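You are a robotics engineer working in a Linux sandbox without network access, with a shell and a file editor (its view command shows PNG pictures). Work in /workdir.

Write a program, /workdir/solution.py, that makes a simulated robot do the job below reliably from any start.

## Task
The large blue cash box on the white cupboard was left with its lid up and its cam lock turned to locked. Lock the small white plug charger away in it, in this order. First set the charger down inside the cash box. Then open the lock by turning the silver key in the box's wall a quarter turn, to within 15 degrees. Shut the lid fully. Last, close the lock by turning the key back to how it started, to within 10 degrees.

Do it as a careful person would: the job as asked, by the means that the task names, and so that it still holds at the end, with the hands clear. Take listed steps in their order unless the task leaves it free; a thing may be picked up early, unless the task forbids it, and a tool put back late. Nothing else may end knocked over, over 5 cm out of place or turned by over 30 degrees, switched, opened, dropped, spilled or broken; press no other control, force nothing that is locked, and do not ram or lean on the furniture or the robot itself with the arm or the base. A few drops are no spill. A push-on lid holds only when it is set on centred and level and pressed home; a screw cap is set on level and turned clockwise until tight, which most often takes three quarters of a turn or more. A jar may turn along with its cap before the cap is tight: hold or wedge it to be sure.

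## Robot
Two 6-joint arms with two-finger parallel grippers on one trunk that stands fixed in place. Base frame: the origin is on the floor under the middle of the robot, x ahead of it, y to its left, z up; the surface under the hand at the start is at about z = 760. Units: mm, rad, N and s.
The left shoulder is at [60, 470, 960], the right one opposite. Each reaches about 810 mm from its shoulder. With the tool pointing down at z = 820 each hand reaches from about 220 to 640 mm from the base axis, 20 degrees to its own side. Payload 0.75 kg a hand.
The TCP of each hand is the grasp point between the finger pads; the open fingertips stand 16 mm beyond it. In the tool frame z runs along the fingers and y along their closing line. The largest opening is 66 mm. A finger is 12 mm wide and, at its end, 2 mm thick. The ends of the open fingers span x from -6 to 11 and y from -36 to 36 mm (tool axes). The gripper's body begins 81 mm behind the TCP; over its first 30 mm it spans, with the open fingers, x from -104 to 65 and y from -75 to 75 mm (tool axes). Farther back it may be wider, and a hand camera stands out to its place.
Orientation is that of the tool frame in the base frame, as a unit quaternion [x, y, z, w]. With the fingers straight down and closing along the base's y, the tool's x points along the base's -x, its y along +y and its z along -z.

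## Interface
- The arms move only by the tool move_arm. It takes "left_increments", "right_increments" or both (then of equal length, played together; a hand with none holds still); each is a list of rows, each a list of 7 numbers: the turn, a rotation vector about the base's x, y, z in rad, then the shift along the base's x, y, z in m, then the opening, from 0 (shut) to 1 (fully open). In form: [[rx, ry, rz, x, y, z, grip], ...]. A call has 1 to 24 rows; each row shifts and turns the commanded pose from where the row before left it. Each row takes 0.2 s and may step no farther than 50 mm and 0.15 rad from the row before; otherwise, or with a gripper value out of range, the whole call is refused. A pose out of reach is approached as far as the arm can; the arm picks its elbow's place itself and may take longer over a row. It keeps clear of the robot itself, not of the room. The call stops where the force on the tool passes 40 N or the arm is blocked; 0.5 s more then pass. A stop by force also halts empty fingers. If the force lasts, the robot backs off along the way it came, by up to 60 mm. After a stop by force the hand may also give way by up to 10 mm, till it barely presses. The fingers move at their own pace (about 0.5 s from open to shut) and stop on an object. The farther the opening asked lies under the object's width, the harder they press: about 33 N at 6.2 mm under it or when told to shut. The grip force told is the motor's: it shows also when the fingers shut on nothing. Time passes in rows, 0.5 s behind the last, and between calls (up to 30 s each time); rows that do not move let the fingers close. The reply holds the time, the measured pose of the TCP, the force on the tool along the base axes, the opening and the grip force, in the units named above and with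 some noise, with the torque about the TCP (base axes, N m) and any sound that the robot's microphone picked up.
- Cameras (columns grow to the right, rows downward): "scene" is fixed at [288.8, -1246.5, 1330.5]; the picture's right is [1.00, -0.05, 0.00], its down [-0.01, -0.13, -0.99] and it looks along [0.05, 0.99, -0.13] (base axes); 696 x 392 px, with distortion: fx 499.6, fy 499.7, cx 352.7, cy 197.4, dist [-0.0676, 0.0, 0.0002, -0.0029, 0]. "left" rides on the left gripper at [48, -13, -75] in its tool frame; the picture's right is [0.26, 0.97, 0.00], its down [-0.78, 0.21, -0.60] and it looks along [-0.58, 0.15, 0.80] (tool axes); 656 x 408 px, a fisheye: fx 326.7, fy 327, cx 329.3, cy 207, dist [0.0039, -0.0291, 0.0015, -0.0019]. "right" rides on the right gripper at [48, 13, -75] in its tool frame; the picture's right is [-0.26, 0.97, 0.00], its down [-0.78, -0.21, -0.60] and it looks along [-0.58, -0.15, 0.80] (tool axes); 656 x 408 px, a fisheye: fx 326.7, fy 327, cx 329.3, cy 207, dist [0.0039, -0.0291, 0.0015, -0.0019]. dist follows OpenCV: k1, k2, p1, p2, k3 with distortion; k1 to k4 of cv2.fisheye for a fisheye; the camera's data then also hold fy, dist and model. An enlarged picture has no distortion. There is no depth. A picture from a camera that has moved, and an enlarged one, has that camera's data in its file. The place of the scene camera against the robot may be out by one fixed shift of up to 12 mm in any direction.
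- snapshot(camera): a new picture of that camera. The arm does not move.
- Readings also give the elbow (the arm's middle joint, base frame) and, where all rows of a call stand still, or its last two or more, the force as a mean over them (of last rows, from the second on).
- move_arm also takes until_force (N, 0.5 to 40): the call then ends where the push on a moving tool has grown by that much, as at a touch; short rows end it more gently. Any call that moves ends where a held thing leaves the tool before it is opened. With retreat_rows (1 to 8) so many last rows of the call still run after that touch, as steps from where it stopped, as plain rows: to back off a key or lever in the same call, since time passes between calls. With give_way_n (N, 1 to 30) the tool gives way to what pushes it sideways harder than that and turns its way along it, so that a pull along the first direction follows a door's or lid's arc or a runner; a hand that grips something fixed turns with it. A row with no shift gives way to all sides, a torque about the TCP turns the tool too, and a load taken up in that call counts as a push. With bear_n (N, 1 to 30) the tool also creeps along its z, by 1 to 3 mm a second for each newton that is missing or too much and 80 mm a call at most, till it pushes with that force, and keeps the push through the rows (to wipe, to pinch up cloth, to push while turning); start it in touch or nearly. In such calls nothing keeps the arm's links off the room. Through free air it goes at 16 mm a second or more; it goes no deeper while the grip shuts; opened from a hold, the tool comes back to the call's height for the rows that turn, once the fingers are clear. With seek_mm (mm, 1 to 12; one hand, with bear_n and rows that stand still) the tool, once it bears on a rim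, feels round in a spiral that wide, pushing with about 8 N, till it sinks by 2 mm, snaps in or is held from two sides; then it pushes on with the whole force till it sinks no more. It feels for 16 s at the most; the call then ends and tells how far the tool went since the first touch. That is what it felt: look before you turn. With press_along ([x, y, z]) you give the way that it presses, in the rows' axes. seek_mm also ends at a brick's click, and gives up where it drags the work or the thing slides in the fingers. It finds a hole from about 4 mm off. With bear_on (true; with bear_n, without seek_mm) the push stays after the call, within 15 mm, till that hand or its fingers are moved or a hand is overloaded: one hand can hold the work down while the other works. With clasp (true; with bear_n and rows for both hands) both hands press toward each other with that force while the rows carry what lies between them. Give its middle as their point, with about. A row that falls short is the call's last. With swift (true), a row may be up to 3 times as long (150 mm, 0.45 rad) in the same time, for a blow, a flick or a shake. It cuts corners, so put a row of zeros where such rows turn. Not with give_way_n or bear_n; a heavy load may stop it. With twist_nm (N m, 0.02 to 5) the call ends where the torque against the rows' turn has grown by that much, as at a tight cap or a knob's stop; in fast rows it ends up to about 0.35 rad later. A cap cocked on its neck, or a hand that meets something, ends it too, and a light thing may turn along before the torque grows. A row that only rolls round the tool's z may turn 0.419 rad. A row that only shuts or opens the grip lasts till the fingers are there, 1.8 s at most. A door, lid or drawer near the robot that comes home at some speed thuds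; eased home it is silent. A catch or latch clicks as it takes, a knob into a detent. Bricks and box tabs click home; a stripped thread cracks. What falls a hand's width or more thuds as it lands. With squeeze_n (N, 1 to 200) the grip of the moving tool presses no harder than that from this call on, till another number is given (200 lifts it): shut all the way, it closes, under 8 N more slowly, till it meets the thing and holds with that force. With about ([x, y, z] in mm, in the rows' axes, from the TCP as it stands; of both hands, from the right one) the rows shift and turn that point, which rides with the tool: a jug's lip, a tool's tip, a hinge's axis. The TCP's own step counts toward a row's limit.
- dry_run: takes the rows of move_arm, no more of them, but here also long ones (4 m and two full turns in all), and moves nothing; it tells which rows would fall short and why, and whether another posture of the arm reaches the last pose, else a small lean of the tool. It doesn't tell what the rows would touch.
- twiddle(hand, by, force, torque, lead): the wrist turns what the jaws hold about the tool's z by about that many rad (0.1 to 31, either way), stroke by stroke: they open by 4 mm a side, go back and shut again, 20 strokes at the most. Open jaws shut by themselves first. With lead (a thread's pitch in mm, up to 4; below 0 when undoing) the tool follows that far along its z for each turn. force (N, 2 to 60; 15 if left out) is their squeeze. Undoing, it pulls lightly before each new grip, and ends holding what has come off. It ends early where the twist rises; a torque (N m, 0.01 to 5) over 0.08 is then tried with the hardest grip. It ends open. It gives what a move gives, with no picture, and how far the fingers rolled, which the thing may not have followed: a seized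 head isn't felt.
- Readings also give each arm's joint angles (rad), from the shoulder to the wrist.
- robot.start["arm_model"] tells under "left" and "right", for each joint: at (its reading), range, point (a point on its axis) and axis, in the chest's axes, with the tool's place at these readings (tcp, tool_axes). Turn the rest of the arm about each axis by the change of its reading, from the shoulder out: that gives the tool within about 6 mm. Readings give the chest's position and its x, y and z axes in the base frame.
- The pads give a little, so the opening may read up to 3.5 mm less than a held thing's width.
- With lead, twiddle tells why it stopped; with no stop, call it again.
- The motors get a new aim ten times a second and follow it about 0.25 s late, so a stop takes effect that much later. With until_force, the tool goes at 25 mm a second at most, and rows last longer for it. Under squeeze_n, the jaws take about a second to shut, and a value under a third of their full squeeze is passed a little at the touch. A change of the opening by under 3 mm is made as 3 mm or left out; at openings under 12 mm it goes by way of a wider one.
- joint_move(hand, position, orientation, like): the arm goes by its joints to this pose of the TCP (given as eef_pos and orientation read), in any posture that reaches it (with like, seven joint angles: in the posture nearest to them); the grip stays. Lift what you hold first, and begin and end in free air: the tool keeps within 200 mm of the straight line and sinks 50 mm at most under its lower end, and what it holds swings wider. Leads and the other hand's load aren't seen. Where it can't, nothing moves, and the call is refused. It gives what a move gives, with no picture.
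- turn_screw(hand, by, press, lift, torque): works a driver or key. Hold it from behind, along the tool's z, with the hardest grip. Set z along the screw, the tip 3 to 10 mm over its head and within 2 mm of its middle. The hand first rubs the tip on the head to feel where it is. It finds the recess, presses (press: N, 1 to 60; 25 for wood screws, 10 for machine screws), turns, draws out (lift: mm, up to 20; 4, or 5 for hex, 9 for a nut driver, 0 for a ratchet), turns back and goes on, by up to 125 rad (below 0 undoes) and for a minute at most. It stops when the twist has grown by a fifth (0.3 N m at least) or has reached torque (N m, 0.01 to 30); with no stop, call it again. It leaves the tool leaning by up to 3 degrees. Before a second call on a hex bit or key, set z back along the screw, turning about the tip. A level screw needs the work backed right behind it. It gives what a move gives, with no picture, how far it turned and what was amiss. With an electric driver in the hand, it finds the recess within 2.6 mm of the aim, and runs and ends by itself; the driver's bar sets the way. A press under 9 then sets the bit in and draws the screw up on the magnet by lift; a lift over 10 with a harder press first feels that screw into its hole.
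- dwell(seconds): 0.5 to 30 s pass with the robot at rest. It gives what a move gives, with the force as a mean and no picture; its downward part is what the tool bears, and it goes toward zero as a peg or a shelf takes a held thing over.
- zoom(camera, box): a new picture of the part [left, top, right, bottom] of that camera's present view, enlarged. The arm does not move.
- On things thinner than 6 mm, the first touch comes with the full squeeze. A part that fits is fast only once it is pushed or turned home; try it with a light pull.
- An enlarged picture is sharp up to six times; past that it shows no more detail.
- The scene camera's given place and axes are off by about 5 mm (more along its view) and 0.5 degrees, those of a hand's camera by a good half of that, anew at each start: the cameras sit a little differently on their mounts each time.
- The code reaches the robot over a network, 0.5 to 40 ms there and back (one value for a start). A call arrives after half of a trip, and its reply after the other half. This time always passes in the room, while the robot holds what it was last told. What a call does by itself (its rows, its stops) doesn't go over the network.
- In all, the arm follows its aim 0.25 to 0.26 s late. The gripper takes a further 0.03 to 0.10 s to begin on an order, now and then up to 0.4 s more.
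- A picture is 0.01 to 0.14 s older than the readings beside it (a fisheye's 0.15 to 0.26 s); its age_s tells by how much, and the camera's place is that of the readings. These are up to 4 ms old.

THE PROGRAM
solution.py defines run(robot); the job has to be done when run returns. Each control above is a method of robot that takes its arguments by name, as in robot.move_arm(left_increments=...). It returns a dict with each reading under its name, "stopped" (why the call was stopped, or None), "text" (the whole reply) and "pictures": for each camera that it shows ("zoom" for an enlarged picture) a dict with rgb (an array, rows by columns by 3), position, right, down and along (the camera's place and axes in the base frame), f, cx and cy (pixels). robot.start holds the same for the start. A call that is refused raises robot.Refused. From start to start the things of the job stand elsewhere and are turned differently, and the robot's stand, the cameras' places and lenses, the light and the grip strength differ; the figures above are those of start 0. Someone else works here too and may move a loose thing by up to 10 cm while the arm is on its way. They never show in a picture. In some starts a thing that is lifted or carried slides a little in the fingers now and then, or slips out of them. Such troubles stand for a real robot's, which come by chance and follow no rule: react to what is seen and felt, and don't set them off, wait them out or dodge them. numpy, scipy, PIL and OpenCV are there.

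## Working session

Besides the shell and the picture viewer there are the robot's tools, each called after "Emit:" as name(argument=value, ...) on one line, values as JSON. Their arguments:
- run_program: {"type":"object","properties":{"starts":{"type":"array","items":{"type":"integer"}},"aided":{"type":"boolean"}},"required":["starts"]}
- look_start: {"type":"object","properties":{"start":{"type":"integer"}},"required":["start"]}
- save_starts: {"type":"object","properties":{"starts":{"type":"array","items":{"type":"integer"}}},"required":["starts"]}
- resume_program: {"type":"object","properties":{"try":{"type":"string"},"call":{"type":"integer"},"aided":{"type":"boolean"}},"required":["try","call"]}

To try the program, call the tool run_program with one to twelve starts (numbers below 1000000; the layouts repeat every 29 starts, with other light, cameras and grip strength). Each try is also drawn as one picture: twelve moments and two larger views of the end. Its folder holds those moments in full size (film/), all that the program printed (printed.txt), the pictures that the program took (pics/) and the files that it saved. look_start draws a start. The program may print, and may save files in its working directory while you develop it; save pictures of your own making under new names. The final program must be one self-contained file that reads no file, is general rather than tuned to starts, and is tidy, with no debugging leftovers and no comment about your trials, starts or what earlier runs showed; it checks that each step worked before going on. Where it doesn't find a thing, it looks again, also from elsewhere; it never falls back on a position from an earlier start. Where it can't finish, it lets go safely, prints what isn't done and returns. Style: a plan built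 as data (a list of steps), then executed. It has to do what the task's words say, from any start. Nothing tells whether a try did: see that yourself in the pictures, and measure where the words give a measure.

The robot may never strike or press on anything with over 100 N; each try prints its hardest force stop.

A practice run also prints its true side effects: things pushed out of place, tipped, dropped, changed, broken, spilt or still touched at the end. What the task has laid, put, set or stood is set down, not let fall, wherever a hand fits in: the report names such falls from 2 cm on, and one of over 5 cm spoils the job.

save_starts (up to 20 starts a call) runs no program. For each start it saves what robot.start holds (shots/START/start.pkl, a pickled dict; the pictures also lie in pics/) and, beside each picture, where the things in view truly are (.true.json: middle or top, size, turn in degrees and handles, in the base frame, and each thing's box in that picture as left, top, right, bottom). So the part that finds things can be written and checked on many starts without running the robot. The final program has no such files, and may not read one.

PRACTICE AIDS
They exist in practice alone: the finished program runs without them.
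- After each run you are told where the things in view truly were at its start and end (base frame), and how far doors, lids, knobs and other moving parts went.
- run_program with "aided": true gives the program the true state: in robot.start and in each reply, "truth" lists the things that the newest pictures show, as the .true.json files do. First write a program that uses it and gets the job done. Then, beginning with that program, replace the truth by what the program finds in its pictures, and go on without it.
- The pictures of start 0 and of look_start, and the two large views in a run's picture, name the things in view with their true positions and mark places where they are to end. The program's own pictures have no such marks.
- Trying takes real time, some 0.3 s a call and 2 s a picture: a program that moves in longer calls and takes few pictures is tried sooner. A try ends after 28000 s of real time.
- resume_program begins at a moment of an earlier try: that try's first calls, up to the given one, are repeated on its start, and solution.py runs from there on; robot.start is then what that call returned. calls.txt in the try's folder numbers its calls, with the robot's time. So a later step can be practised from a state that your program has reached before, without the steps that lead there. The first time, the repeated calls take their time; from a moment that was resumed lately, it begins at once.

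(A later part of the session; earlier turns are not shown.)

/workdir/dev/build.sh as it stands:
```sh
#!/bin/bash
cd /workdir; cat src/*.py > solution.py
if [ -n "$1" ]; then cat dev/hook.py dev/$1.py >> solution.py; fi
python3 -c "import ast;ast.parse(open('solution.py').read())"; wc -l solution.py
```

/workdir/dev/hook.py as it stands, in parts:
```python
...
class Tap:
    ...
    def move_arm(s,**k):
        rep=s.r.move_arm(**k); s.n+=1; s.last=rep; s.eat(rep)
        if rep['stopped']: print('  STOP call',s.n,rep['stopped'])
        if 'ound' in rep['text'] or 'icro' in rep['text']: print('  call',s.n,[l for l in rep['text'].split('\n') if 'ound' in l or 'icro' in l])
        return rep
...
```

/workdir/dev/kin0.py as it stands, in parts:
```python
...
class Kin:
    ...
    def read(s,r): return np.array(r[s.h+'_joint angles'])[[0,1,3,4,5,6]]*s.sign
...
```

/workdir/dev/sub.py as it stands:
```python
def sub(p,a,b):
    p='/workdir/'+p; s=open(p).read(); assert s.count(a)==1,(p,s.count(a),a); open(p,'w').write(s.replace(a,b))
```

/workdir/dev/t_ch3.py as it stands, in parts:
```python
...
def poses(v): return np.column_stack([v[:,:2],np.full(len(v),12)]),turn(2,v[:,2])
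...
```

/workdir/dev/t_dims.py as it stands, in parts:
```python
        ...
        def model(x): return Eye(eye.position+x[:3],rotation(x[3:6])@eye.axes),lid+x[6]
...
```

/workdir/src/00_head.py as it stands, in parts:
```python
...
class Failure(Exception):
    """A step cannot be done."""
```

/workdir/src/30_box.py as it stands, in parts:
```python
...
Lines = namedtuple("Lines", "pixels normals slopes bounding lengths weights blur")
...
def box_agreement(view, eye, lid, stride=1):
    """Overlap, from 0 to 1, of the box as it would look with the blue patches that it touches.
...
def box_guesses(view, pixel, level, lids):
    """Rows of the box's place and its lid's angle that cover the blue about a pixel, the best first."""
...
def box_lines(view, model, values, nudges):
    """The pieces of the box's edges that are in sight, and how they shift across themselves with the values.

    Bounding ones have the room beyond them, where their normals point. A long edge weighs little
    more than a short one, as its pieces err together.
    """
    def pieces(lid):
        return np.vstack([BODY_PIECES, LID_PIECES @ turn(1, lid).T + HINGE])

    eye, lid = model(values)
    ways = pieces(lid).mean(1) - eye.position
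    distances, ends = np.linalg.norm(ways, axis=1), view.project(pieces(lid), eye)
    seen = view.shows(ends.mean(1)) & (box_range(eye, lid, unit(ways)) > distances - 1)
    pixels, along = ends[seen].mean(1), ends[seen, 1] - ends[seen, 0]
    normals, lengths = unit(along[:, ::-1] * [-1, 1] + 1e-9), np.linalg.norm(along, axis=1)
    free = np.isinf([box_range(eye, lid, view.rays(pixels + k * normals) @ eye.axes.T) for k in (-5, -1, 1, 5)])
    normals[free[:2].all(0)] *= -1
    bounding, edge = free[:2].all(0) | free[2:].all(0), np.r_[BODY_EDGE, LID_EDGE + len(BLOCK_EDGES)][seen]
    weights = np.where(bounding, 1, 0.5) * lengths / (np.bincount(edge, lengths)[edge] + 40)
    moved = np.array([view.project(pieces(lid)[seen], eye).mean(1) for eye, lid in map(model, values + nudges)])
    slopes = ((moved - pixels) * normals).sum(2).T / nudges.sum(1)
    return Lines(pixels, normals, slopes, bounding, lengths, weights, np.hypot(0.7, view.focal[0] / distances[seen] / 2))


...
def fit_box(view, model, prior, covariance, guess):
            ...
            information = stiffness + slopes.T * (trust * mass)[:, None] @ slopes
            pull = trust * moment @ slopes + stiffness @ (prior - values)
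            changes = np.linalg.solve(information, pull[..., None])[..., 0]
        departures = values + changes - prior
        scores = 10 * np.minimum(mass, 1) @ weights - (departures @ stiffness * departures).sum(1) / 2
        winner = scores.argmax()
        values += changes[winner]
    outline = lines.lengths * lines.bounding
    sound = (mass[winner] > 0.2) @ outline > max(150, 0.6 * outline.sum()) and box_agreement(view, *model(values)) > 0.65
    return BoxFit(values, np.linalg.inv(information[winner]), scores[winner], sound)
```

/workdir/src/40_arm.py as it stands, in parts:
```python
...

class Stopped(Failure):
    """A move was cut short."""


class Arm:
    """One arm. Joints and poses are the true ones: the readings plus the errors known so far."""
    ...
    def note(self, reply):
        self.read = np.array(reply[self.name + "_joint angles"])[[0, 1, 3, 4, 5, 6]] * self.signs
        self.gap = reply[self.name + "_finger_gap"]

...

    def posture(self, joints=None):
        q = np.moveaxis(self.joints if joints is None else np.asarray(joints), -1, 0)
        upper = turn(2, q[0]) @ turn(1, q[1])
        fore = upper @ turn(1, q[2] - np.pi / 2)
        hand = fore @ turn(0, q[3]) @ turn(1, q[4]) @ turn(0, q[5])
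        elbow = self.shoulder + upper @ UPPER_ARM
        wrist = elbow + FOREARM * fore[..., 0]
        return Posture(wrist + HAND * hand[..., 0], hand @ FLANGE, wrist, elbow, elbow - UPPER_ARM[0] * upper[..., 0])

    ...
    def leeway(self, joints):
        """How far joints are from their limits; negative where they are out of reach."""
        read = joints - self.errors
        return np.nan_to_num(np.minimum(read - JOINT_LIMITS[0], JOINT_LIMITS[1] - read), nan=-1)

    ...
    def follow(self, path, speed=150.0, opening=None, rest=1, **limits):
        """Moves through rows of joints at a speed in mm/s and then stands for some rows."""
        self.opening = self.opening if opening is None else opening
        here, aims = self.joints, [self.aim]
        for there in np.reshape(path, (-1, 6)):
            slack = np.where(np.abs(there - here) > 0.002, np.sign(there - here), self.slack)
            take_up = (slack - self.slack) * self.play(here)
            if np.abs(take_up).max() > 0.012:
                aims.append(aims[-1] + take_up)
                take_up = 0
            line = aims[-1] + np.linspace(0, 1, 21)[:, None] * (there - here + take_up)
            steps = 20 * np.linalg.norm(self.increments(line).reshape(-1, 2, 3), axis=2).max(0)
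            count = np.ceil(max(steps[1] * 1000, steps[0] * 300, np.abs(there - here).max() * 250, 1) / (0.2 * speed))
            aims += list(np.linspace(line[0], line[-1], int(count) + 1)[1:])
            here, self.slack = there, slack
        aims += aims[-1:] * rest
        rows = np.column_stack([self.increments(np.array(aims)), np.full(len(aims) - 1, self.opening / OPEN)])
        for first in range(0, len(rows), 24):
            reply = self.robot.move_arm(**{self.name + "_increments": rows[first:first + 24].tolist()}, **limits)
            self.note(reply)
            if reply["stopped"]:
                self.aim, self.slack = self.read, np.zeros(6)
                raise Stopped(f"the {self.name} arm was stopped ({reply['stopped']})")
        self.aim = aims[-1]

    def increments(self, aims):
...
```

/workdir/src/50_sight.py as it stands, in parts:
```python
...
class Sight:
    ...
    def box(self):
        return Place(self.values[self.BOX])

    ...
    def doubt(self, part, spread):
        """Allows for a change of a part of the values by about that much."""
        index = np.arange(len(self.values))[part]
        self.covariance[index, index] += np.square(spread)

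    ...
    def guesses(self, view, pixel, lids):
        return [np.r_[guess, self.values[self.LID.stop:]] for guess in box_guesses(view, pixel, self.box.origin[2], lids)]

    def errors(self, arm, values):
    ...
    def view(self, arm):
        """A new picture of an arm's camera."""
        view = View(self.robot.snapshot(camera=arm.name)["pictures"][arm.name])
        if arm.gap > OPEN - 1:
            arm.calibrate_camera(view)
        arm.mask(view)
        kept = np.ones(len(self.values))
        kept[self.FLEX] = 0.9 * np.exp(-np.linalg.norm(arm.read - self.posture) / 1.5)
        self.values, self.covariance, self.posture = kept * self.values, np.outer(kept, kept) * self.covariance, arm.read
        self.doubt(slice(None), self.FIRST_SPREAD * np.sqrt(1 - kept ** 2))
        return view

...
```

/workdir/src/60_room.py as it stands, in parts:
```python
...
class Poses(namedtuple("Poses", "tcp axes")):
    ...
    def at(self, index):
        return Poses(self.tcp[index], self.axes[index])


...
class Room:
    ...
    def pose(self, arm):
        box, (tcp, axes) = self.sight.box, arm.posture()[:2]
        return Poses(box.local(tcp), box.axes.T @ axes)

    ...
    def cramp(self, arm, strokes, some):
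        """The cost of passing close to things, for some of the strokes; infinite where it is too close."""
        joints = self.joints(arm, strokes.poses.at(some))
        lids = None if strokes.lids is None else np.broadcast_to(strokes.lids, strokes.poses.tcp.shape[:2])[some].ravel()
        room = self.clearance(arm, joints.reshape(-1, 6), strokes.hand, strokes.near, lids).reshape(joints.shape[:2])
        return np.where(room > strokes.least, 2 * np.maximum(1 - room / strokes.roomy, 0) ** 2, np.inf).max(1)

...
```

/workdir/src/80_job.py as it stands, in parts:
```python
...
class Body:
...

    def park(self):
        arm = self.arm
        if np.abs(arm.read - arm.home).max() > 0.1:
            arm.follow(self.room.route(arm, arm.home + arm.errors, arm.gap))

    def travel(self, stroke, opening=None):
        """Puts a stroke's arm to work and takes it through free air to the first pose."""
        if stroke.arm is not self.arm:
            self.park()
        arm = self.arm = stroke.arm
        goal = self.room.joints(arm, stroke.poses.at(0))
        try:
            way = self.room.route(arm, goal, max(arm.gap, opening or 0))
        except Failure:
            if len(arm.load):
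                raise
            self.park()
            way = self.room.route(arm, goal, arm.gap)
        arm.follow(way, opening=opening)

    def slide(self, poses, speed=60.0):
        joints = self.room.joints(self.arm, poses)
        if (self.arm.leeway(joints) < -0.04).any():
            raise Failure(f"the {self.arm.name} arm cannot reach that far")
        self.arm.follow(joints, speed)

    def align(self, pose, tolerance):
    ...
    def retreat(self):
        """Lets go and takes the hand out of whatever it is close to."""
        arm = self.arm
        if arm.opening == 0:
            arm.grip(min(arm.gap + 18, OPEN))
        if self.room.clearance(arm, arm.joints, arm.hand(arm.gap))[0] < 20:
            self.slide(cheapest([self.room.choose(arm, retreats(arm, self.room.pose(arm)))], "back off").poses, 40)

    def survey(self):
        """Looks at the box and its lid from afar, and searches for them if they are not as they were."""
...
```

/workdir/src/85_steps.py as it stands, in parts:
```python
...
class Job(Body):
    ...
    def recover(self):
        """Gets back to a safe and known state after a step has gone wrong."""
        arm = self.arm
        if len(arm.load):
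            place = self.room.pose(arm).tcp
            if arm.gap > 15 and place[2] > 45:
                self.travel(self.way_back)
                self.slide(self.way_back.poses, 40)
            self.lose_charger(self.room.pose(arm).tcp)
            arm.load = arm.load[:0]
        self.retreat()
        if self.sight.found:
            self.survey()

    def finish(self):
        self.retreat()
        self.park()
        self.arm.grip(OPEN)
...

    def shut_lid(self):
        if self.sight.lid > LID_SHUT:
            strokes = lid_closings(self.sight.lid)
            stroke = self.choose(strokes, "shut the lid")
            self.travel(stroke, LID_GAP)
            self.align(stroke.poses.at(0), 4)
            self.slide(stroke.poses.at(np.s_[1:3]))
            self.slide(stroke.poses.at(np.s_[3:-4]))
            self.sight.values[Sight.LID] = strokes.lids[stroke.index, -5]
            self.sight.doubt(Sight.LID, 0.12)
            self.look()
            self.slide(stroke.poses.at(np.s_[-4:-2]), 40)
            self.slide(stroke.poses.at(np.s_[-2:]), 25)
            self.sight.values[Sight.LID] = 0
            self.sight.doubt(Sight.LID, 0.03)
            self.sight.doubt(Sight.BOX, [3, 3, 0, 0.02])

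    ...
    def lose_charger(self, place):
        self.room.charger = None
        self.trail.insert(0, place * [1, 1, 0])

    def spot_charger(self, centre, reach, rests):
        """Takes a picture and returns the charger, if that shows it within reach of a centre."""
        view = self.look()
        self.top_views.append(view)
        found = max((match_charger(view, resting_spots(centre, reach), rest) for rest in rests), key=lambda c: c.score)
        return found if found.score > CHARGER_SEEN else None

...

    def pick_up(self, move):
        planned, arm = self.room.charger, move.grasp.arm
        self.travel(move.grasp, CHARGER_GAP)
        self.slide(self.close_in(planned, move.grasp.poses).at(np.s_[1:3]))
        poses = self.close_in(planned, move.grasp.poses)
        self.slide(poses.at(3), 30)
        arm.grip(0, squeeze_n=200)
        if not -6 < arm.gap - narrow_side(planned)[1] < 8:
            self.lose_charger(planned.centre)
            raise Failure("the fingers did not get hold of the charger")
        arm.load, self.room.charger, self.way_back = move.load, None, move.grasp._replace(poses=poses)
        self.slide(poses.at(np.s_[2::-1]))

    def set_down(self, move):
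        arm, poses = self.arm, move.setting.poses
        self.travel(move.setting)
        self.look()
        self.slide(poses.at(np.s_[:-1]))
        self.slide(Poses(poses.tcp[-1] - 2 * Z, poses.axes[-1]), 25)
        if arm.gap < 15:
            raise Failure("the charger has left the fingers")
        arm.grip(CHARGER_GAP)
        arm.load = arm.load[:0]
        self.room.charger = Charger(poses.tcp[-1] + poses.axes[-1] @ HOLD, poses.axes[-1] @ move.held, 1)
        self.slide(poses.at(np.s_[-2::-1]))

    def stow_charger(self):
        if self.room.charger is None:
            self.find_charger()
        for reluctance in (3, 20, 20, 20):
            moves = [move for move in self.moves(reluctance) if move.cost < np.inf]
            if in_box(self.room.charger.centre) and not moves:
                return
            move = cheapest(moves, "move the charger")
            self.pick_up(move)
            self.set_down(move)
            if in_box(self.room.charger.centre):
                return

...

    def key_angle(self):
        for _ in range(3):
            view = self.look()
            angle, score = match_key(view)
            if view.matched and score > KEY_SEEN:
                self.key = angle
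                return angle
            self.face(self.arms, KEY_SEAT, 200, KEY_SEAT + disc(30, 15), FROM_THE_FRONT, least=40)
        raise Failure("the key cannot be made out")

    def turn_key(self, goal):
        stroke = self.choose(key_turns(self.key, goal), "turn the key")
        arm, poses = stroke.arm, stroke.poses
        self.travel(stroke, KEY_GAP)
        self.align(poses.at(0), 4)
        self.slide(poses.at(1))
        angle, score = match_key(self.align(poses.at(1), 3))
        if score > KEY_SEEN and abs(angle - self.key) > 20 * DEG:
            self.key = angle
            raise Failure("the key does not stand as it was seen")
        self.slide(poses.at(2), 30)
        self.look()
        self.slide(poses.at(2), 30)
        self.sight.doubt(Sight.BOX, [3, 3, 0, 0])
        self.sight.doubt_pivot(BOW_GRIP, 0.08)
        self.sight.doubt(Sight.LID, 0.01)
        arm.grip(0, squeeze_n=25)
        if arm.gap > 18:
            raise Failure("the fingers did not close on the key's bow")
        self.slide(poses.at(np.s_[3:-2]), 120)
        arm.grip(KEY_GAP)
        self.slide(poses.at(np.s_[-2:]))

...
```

View /workdir/dev/p.png

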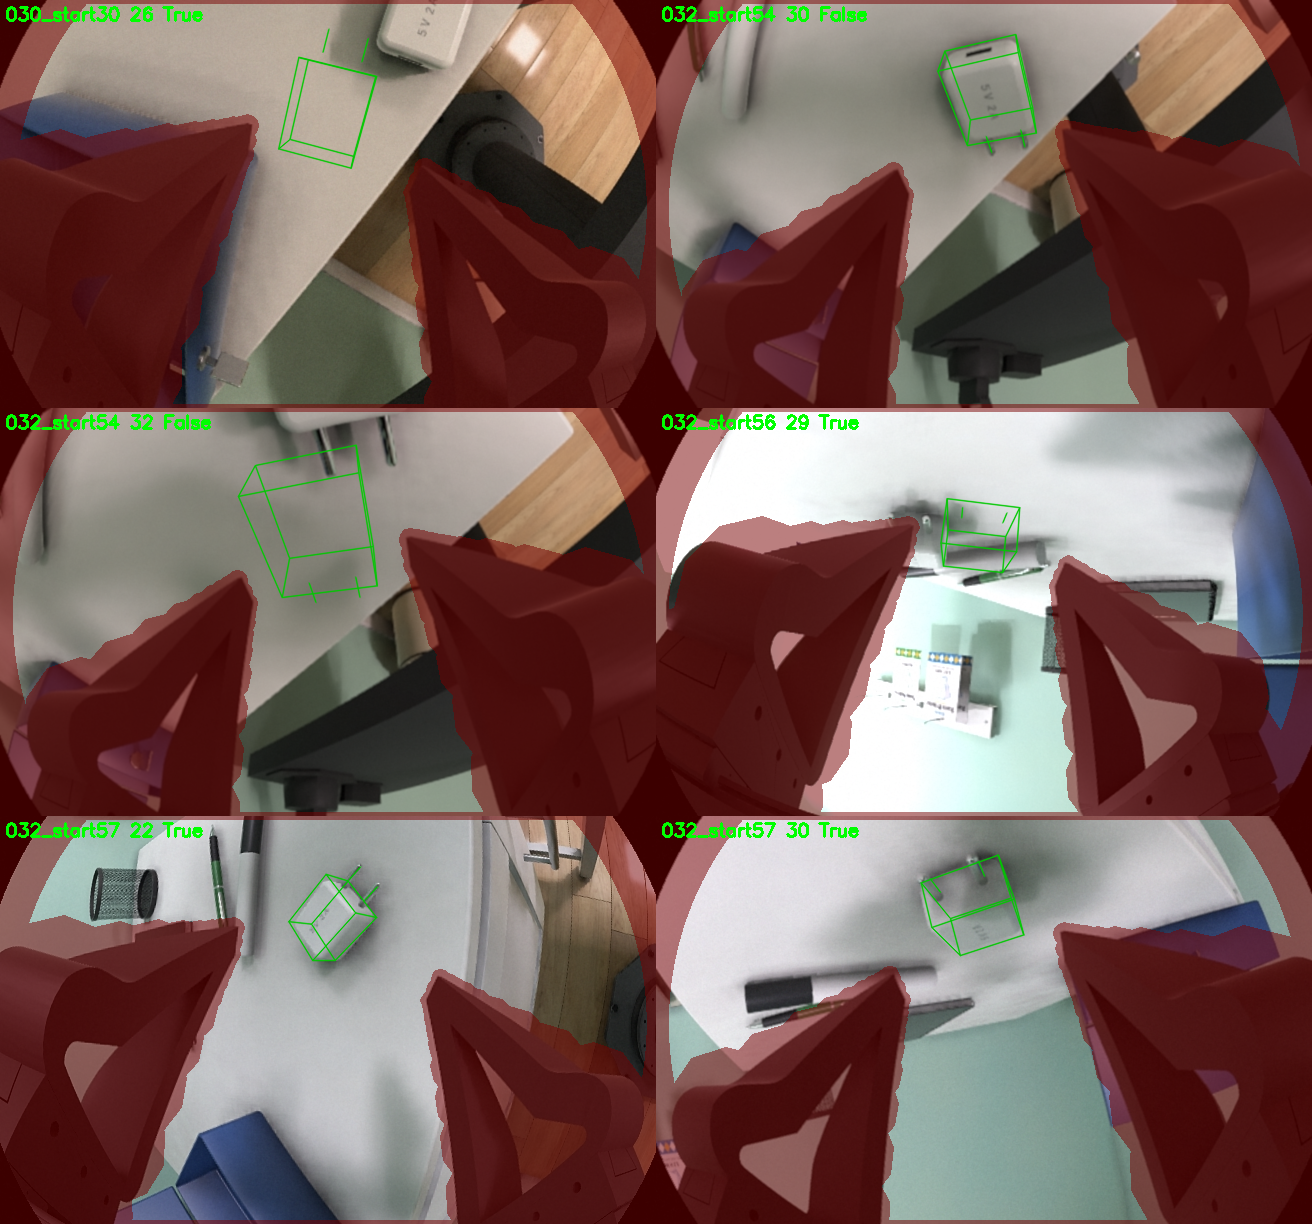

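```bash
cd /workdir && dev/build.sh && python3 - <<'E'
import ast,re,collections
src=open('solution.py').read(); t=ast.parse(src)
for i,l in enumerate(src.split('\n'),1):
    if len(l)>120: print('LONG',i,len(l),l.strip()[:90])
loads=collections.Counter(); 
for n in ast.walk(t):
    if isinstance(n,ast.Name) and isinstance(n.ctx,ast.Load): loads[n.id]+=1
    if isinstance(n,ast.Attribute) and isinstance(n.ctx,ast.Load): loads[n.attr]+=1
for n in ast.walk(t):
    if isinstance(n,(ast.FunctionDef,ast.ClassDef)) and not loads[n.name] and not n.name.startswith('__'): print('unused def',n.name)
    if isinstance(n,ast.Name) and isinstance(n.ctx,ast.Store) and not loads[n.id] and n.id!='_': print('unused name',n.id,n.lineno)
    if isinstance(n,ast.Attribute) and isinstance(n.ctx,ast.Store) and not loads[n.attr]: print('unused attr',n.attr,n.lineno)
    if isinstance(n,ast.alias) and not loads[n.asname or n.name]: print('unused import',n.name)
    if isinstance(n,ast.FunctionDef):
        L={m.id for m in ast.walk(n) if isinstance(m,ast.Name) and isinstance(m.ctx,ast.Load)}
        for a in n.args.args:
            if a.arg not in L and a.arg not in('_','self'): print('unused arg',n.name,a.arg)
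        for m in ast.walk(n):
            if isinstance(m,ast.Name) and isinstance(m.ctx,ast.Store) and m.id not in L and m.id!='_': print('unused local',n.name,m.id)
print([n.name for n in ast.walk(t) if isinstance(n,ast.FunctionDef) and not ast.get_docstring(n) and n.end_lineno-n.lineno>6])
E
python3 -m pyflakes solution.py 2>&1 | head -3; python3 -m pycodestyle --max-line-length=120 solution.py 2>&1 | head
```

```text
1494 solution.py
LONG 335 121 return Lines(pixels, normals, slopes, bounding, lengths, weights, np.hypot(0.7, view.focal
LONG 380 121 sound = (mass[winner] > 0.2) @ outline > max(150, 0.6 * outline.sum()) and box_agreement(v
LONG 727 122 return [np.r_[guess, self.values[self.LID.stop:]] for guess in box_guesses(view, pixel, se
LONG 743 121 self.values, self.covariance, self.posture = kept * self.values, np.outer(kept, kept) * se
LONG 870 121 lids = None if strokes.lids is None else np.broadcast_to(strokes.lids, strokes.poses.tcp.s
unused def run
['run', '__init__', 'pixels', '__init__', 'posture', '__init__', 'shut_lid', 'pick_up', 'set_down', 'stow_charger', 'key_angle', 'turn_key']
python3.13: No module named pyflakes
python3.13: No module named pycodestyle
```

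```bash
cd /workdir && cat > solution.py <<'E'
def run(robot):
    s=robot.start; print({k:v for k,v in s.items() if 'finger' in k or k in('stopped','left_eef_pos')})
    r=robot.dwell(seconds=0.5); print(r['left_finger_gap'])
E
```

```text
(no output)
```

Emit:
resume_program(try="030_start42", call=47, aided=true)

```text
start 42: the program ran to its end; ended at 113 s after 1 calls; force stops 0; side effects: none; picture: runs/033_start42/film.png
truly, at the start (base frame, mm): plug charger middle [553.0, -134.0, 907.0], turned -179.0 degrees; cash box key middle [526.0, 312.0, 948.0], turned to 0.0 degrees (shut 0.0, open 90.0); cash box lid middle [560.0, 131.0, 1060.0], turned to 85.0 degrees (shut 0.0, open 105.0); cash box middle [544.0, 216.0, 930.0], turned -169.0 degrees
truly, at the end (base frame, mm): plug charger middle [495.0, -18.0, 907.0], turned -169.0 degrees; cash box key middle [526.0, 312.0, 948.0], turned to 0.0 degrees (shut 0.0, open 90.0); cash box lid middle [566.0, 100.0, 1056.0], turned to 105.0 degrees (shut 0.0, open 105.0); marker pen middle [613.0, -122.0, 904.0], turned -180.0 degrees; marker cap middle [613.0, -175.0, 904.0], turned -180.0 degrees; cash box middle [544.0, 216.0, 930.0], turned -169.0 degrees; order book middle [832.0, -15.0, 901.0], turned -87.0 degrees; pen pot middle [902.0, -150.0, 944.0], turned -90.0 degrees
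truly, parts that move: cash box key turns from 0 (shut) to 90 (open) degrees: 0 at the start, 0 to 0 on the way, 0 at the end; cash box lid turns from 0 (shut) to 105 (open) degrees: 85 at the start, 85 to 105 on the way, 105 at the end; ink pad lid turns from 0 (shut) to 115 (open) degrees: 110 at the start, 110 to 110 on the way, 110 at the end; packing cupboard door turns from 0 (shut) to 108 (open) degrees: 0 at the start, 0 to 0 on the way, 0 at the end
{'stopped': 'stopped in row 10 (left hand): the held thing left the tool; the commanded pose is now the measured one', 'left_eef_pos': [474.3, -21.4, 966.6], 'left_finger_gap': 0.0, 'left_finger_force': 16.6, 'right_finger_gap': 51.8, 'right_finger_force': 0.0}
0.0
```

```bash
cd /workdir && python3 - <<'E'
import sys; sys.path.insert(0,'dev')
from sub import sub
sub('src/30_box.py','''    return Lines(pixels, normals, slopes, bounding, lengths, weights, np.hypot(0.7, view.focal[0] / distances[seen] / 2))
''','''    blur = np.hypot(0.7, view.focal[0] / distances[seen] / 2)
    return Lines(pixels, normals, slopes, bounding, lengths, weights, blur)
''')
sub('src/30_box.py','''    sound = (mass[winner] > 0.2) @ outline > max(150, 0.6 * outline.sum()) and box_agreement(view, *model(values)) > 0.65
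''','''    outlined = (mass[winner] > 0.2) @ outline > max(150, 0.6 * outline.sum())
    sound = outlined and box_agreement(view, *model(values)) > 0.65
''')
sub('src/50_sight.py','''        return [np.r_[guess, self.values[self.LID.stop:]] for guess in box_guesses(view, pixel, self.box.origin[2], lids)]
''','''        others = self.values[self.LID.stop:]
        return [np.r_[guess, others] for guess in box_guesses(view, pixel, self.box.origin[2], lids)]
''')
sub('src/50_sight.py','''        """A new picture of an arm's camera."""''','''        """A new picture of an arm's camera. What was known of the flex fades with the change of posture."""''')
sub('src/50_sight.py','''        self.values, self.covariance, self.posture = kept * self.values, np.outer(kept, kept) * self.covariance, arm.read
        self.doubt(slice(None), self.FIRST_SPREAD * np.sqrt(1 - kept ** 2))
''','''        self.values, self.covariance = kept * self.values, np.outer(kept, kept) * self.covariance
        self.doubt(slice(None), self.FIRST_SPREAD * np.sqrt(1 - kept ** 2))
        self.posture = arm.read
''')
sub('src/60_room.py','''        joints = self.joints(arm, strokes.poses.at(some))
        lids = None if strokes.lids is None else np.broadcast_to(strokes.lids, strokes.poses.tcp.shape[:2])[some].ravel()
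''','''        joints, lids = self.joints(arm, strokes.poses.at(some)), strokes.lids
        if lids is not None:
            lids = np.broadcast_to(lids, strokes.poses.tcp.shape[:2])[some].ravel()
''')
sub('src/40_arm.py','''            reply = self.robot.move_arm(**{self.name + "_increments": rows[first:first + 24].tolist()}, **limits)
            self.note(reply)
            if reply["stopped"]:
                self.aim, self.slack = self.read, np.zeros(6)
                raise Stopped(f"the {self.name} arm was stopped ({reply['stopped']})")
        self.aim = aims[-1]
''','''            self.move(rows[first:first + 24], **limits)
            self.aim = aims[min(first + 24, len(rows))]

    def move(self, rows, **limits):
        try:
            reply = self.robot.move_arm(**{self.name + "_increments": rows.tolist()}, **limits)
        except self.robot.Refused as refusal:
            raise Failure(f"a move of the {self.name} arm was refused ({refusal})") from None
        self.note(reply)
        if reply["stopped"]:
            self.aim, self.slack = self.read, np.zeros(6)
            raise Failure(f"the {self.name} arm was stopped ({reply['stopped']})")
''')
sub('src/40_arm.py','''class Stopped(Failure):
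    """A move was cut short."""


''','')
sub('src/40_arm.py','''    def posture(self, joints=None):
''','''    def posture(self, joints=None):
        """The tool's pose and the arm's main points, for rows of joints or for the present ones."""
''')
sub('src/80_job.py','''    def park(self):
''','''    def reach(self, poses):
        """The joints with which the arm at work is at the poses."""
        joints = self.room.joints(self.arm, poses)
        if (self.arm.leeway(joints) < -0.04).any():
            raise Failure(f"the {self.arm.name} arm cannot reach that far")
        return joints

    def park(self):
''')
sub('src/80_job.py','''        goal = self.room.joints(arm, stroke.poses.at(0))
''','''        goal = self.reach(stroke.poses.at(0))
''')
sub('src/80_job.py','''        joints = self.room.joints(self.arm, poses)
        if (self.arm.leeway(joints) < -0.04).any():
            raise Failure(f"the {self.arm.name} arm cannot reach that far")
        self.arm.follow(joints, speed)
''','''        self.arm.follow(self.reach(poses), speed)
''')
sub('src/85_steps.py','''        arm = self.arm
        if len(arm.load):
            place = self.room.pose(arm).tcp
            if arm.gap > 15 and place[2] > 45:
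                self.travel(self.way_back)
                self.slide(self.way_back.poses, 40)
            self.lose_charger(self.room.pose(arm).tcp)
            arm.load = arm.load[:0]
        self.retreat()
        if self.sight.found:
            self.survey()

    def finish(self):
        self.retreat()
''','''        self.put_back()
        self.retreat()
        if self.sight.found:
            self.survey()

    def finish(self):
        self.put_back()
        self.retreat()
''')
sub('src/85_steps.py','''    def spot_charger(self''','''    def put_back(self):
        """Ends a carry that was cut short. A charger that is still held aloft goes back to where it lay."""
        arm = self.arm
        if len(arm.load):
            if arm.gap > 15 and self.room.pose(arm).tcp[2] > 45:
                self.travel(self.way_back)
                self.slide(self.way_back.poses, 40)
            arm.load = arm.load[:0]
            self.lose_charger(self.room.pose(arm).tcp)
            self.retreat()

    def spot_charger(self''')
sub('src/85_steps.py','''    def stow_charger(self):
        if self.room.charger is None:
''','''    def stow_charger(self):
        """Takes the charger into the box, by way of the cupboard's top if one hand cannot do it in one go."""
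        self.put_back()
        if self.room.charger is None:
''')
sub('src/85_steps.py','''    def shut_lid(self):
''','''    def shut_lid(self):
        """Lowers the lid on a finger, with a look on the way, and slips out just above the rim."""
''')
sub('src/85_steps.py','''    def pick_up(self, move):
''','''    def pick_up(self, move):
        """Comes down on the charger with two looks on the way, grips it and lifts it."""
''')
sub('src/85_steps.py','''    def set_down(self, move):
''','''    def set_down(self, move):
        """Carries the charger over its place, lowers it until it lies there and lets go."""
''')
sub('src/85_steps.py','''    def key_angle(self):
''','''    def key_angle(self):
        """Measures the key's angle, from other places if need be."""
''')
sub('src/85_steps.py','''    def turn_key(self, goal):
''','''    def turn_key(self, goal):
        """Lines the fingers up with the key's bow, pinches it and turns it against its stop."""
''')
E
grep -n "Stopped" src/* dev/x3.py dev/hook.py; dev/build.sh x3; awk 'length>120' src/*.py | wc -l
```

```text
1600 solution.py
0
```

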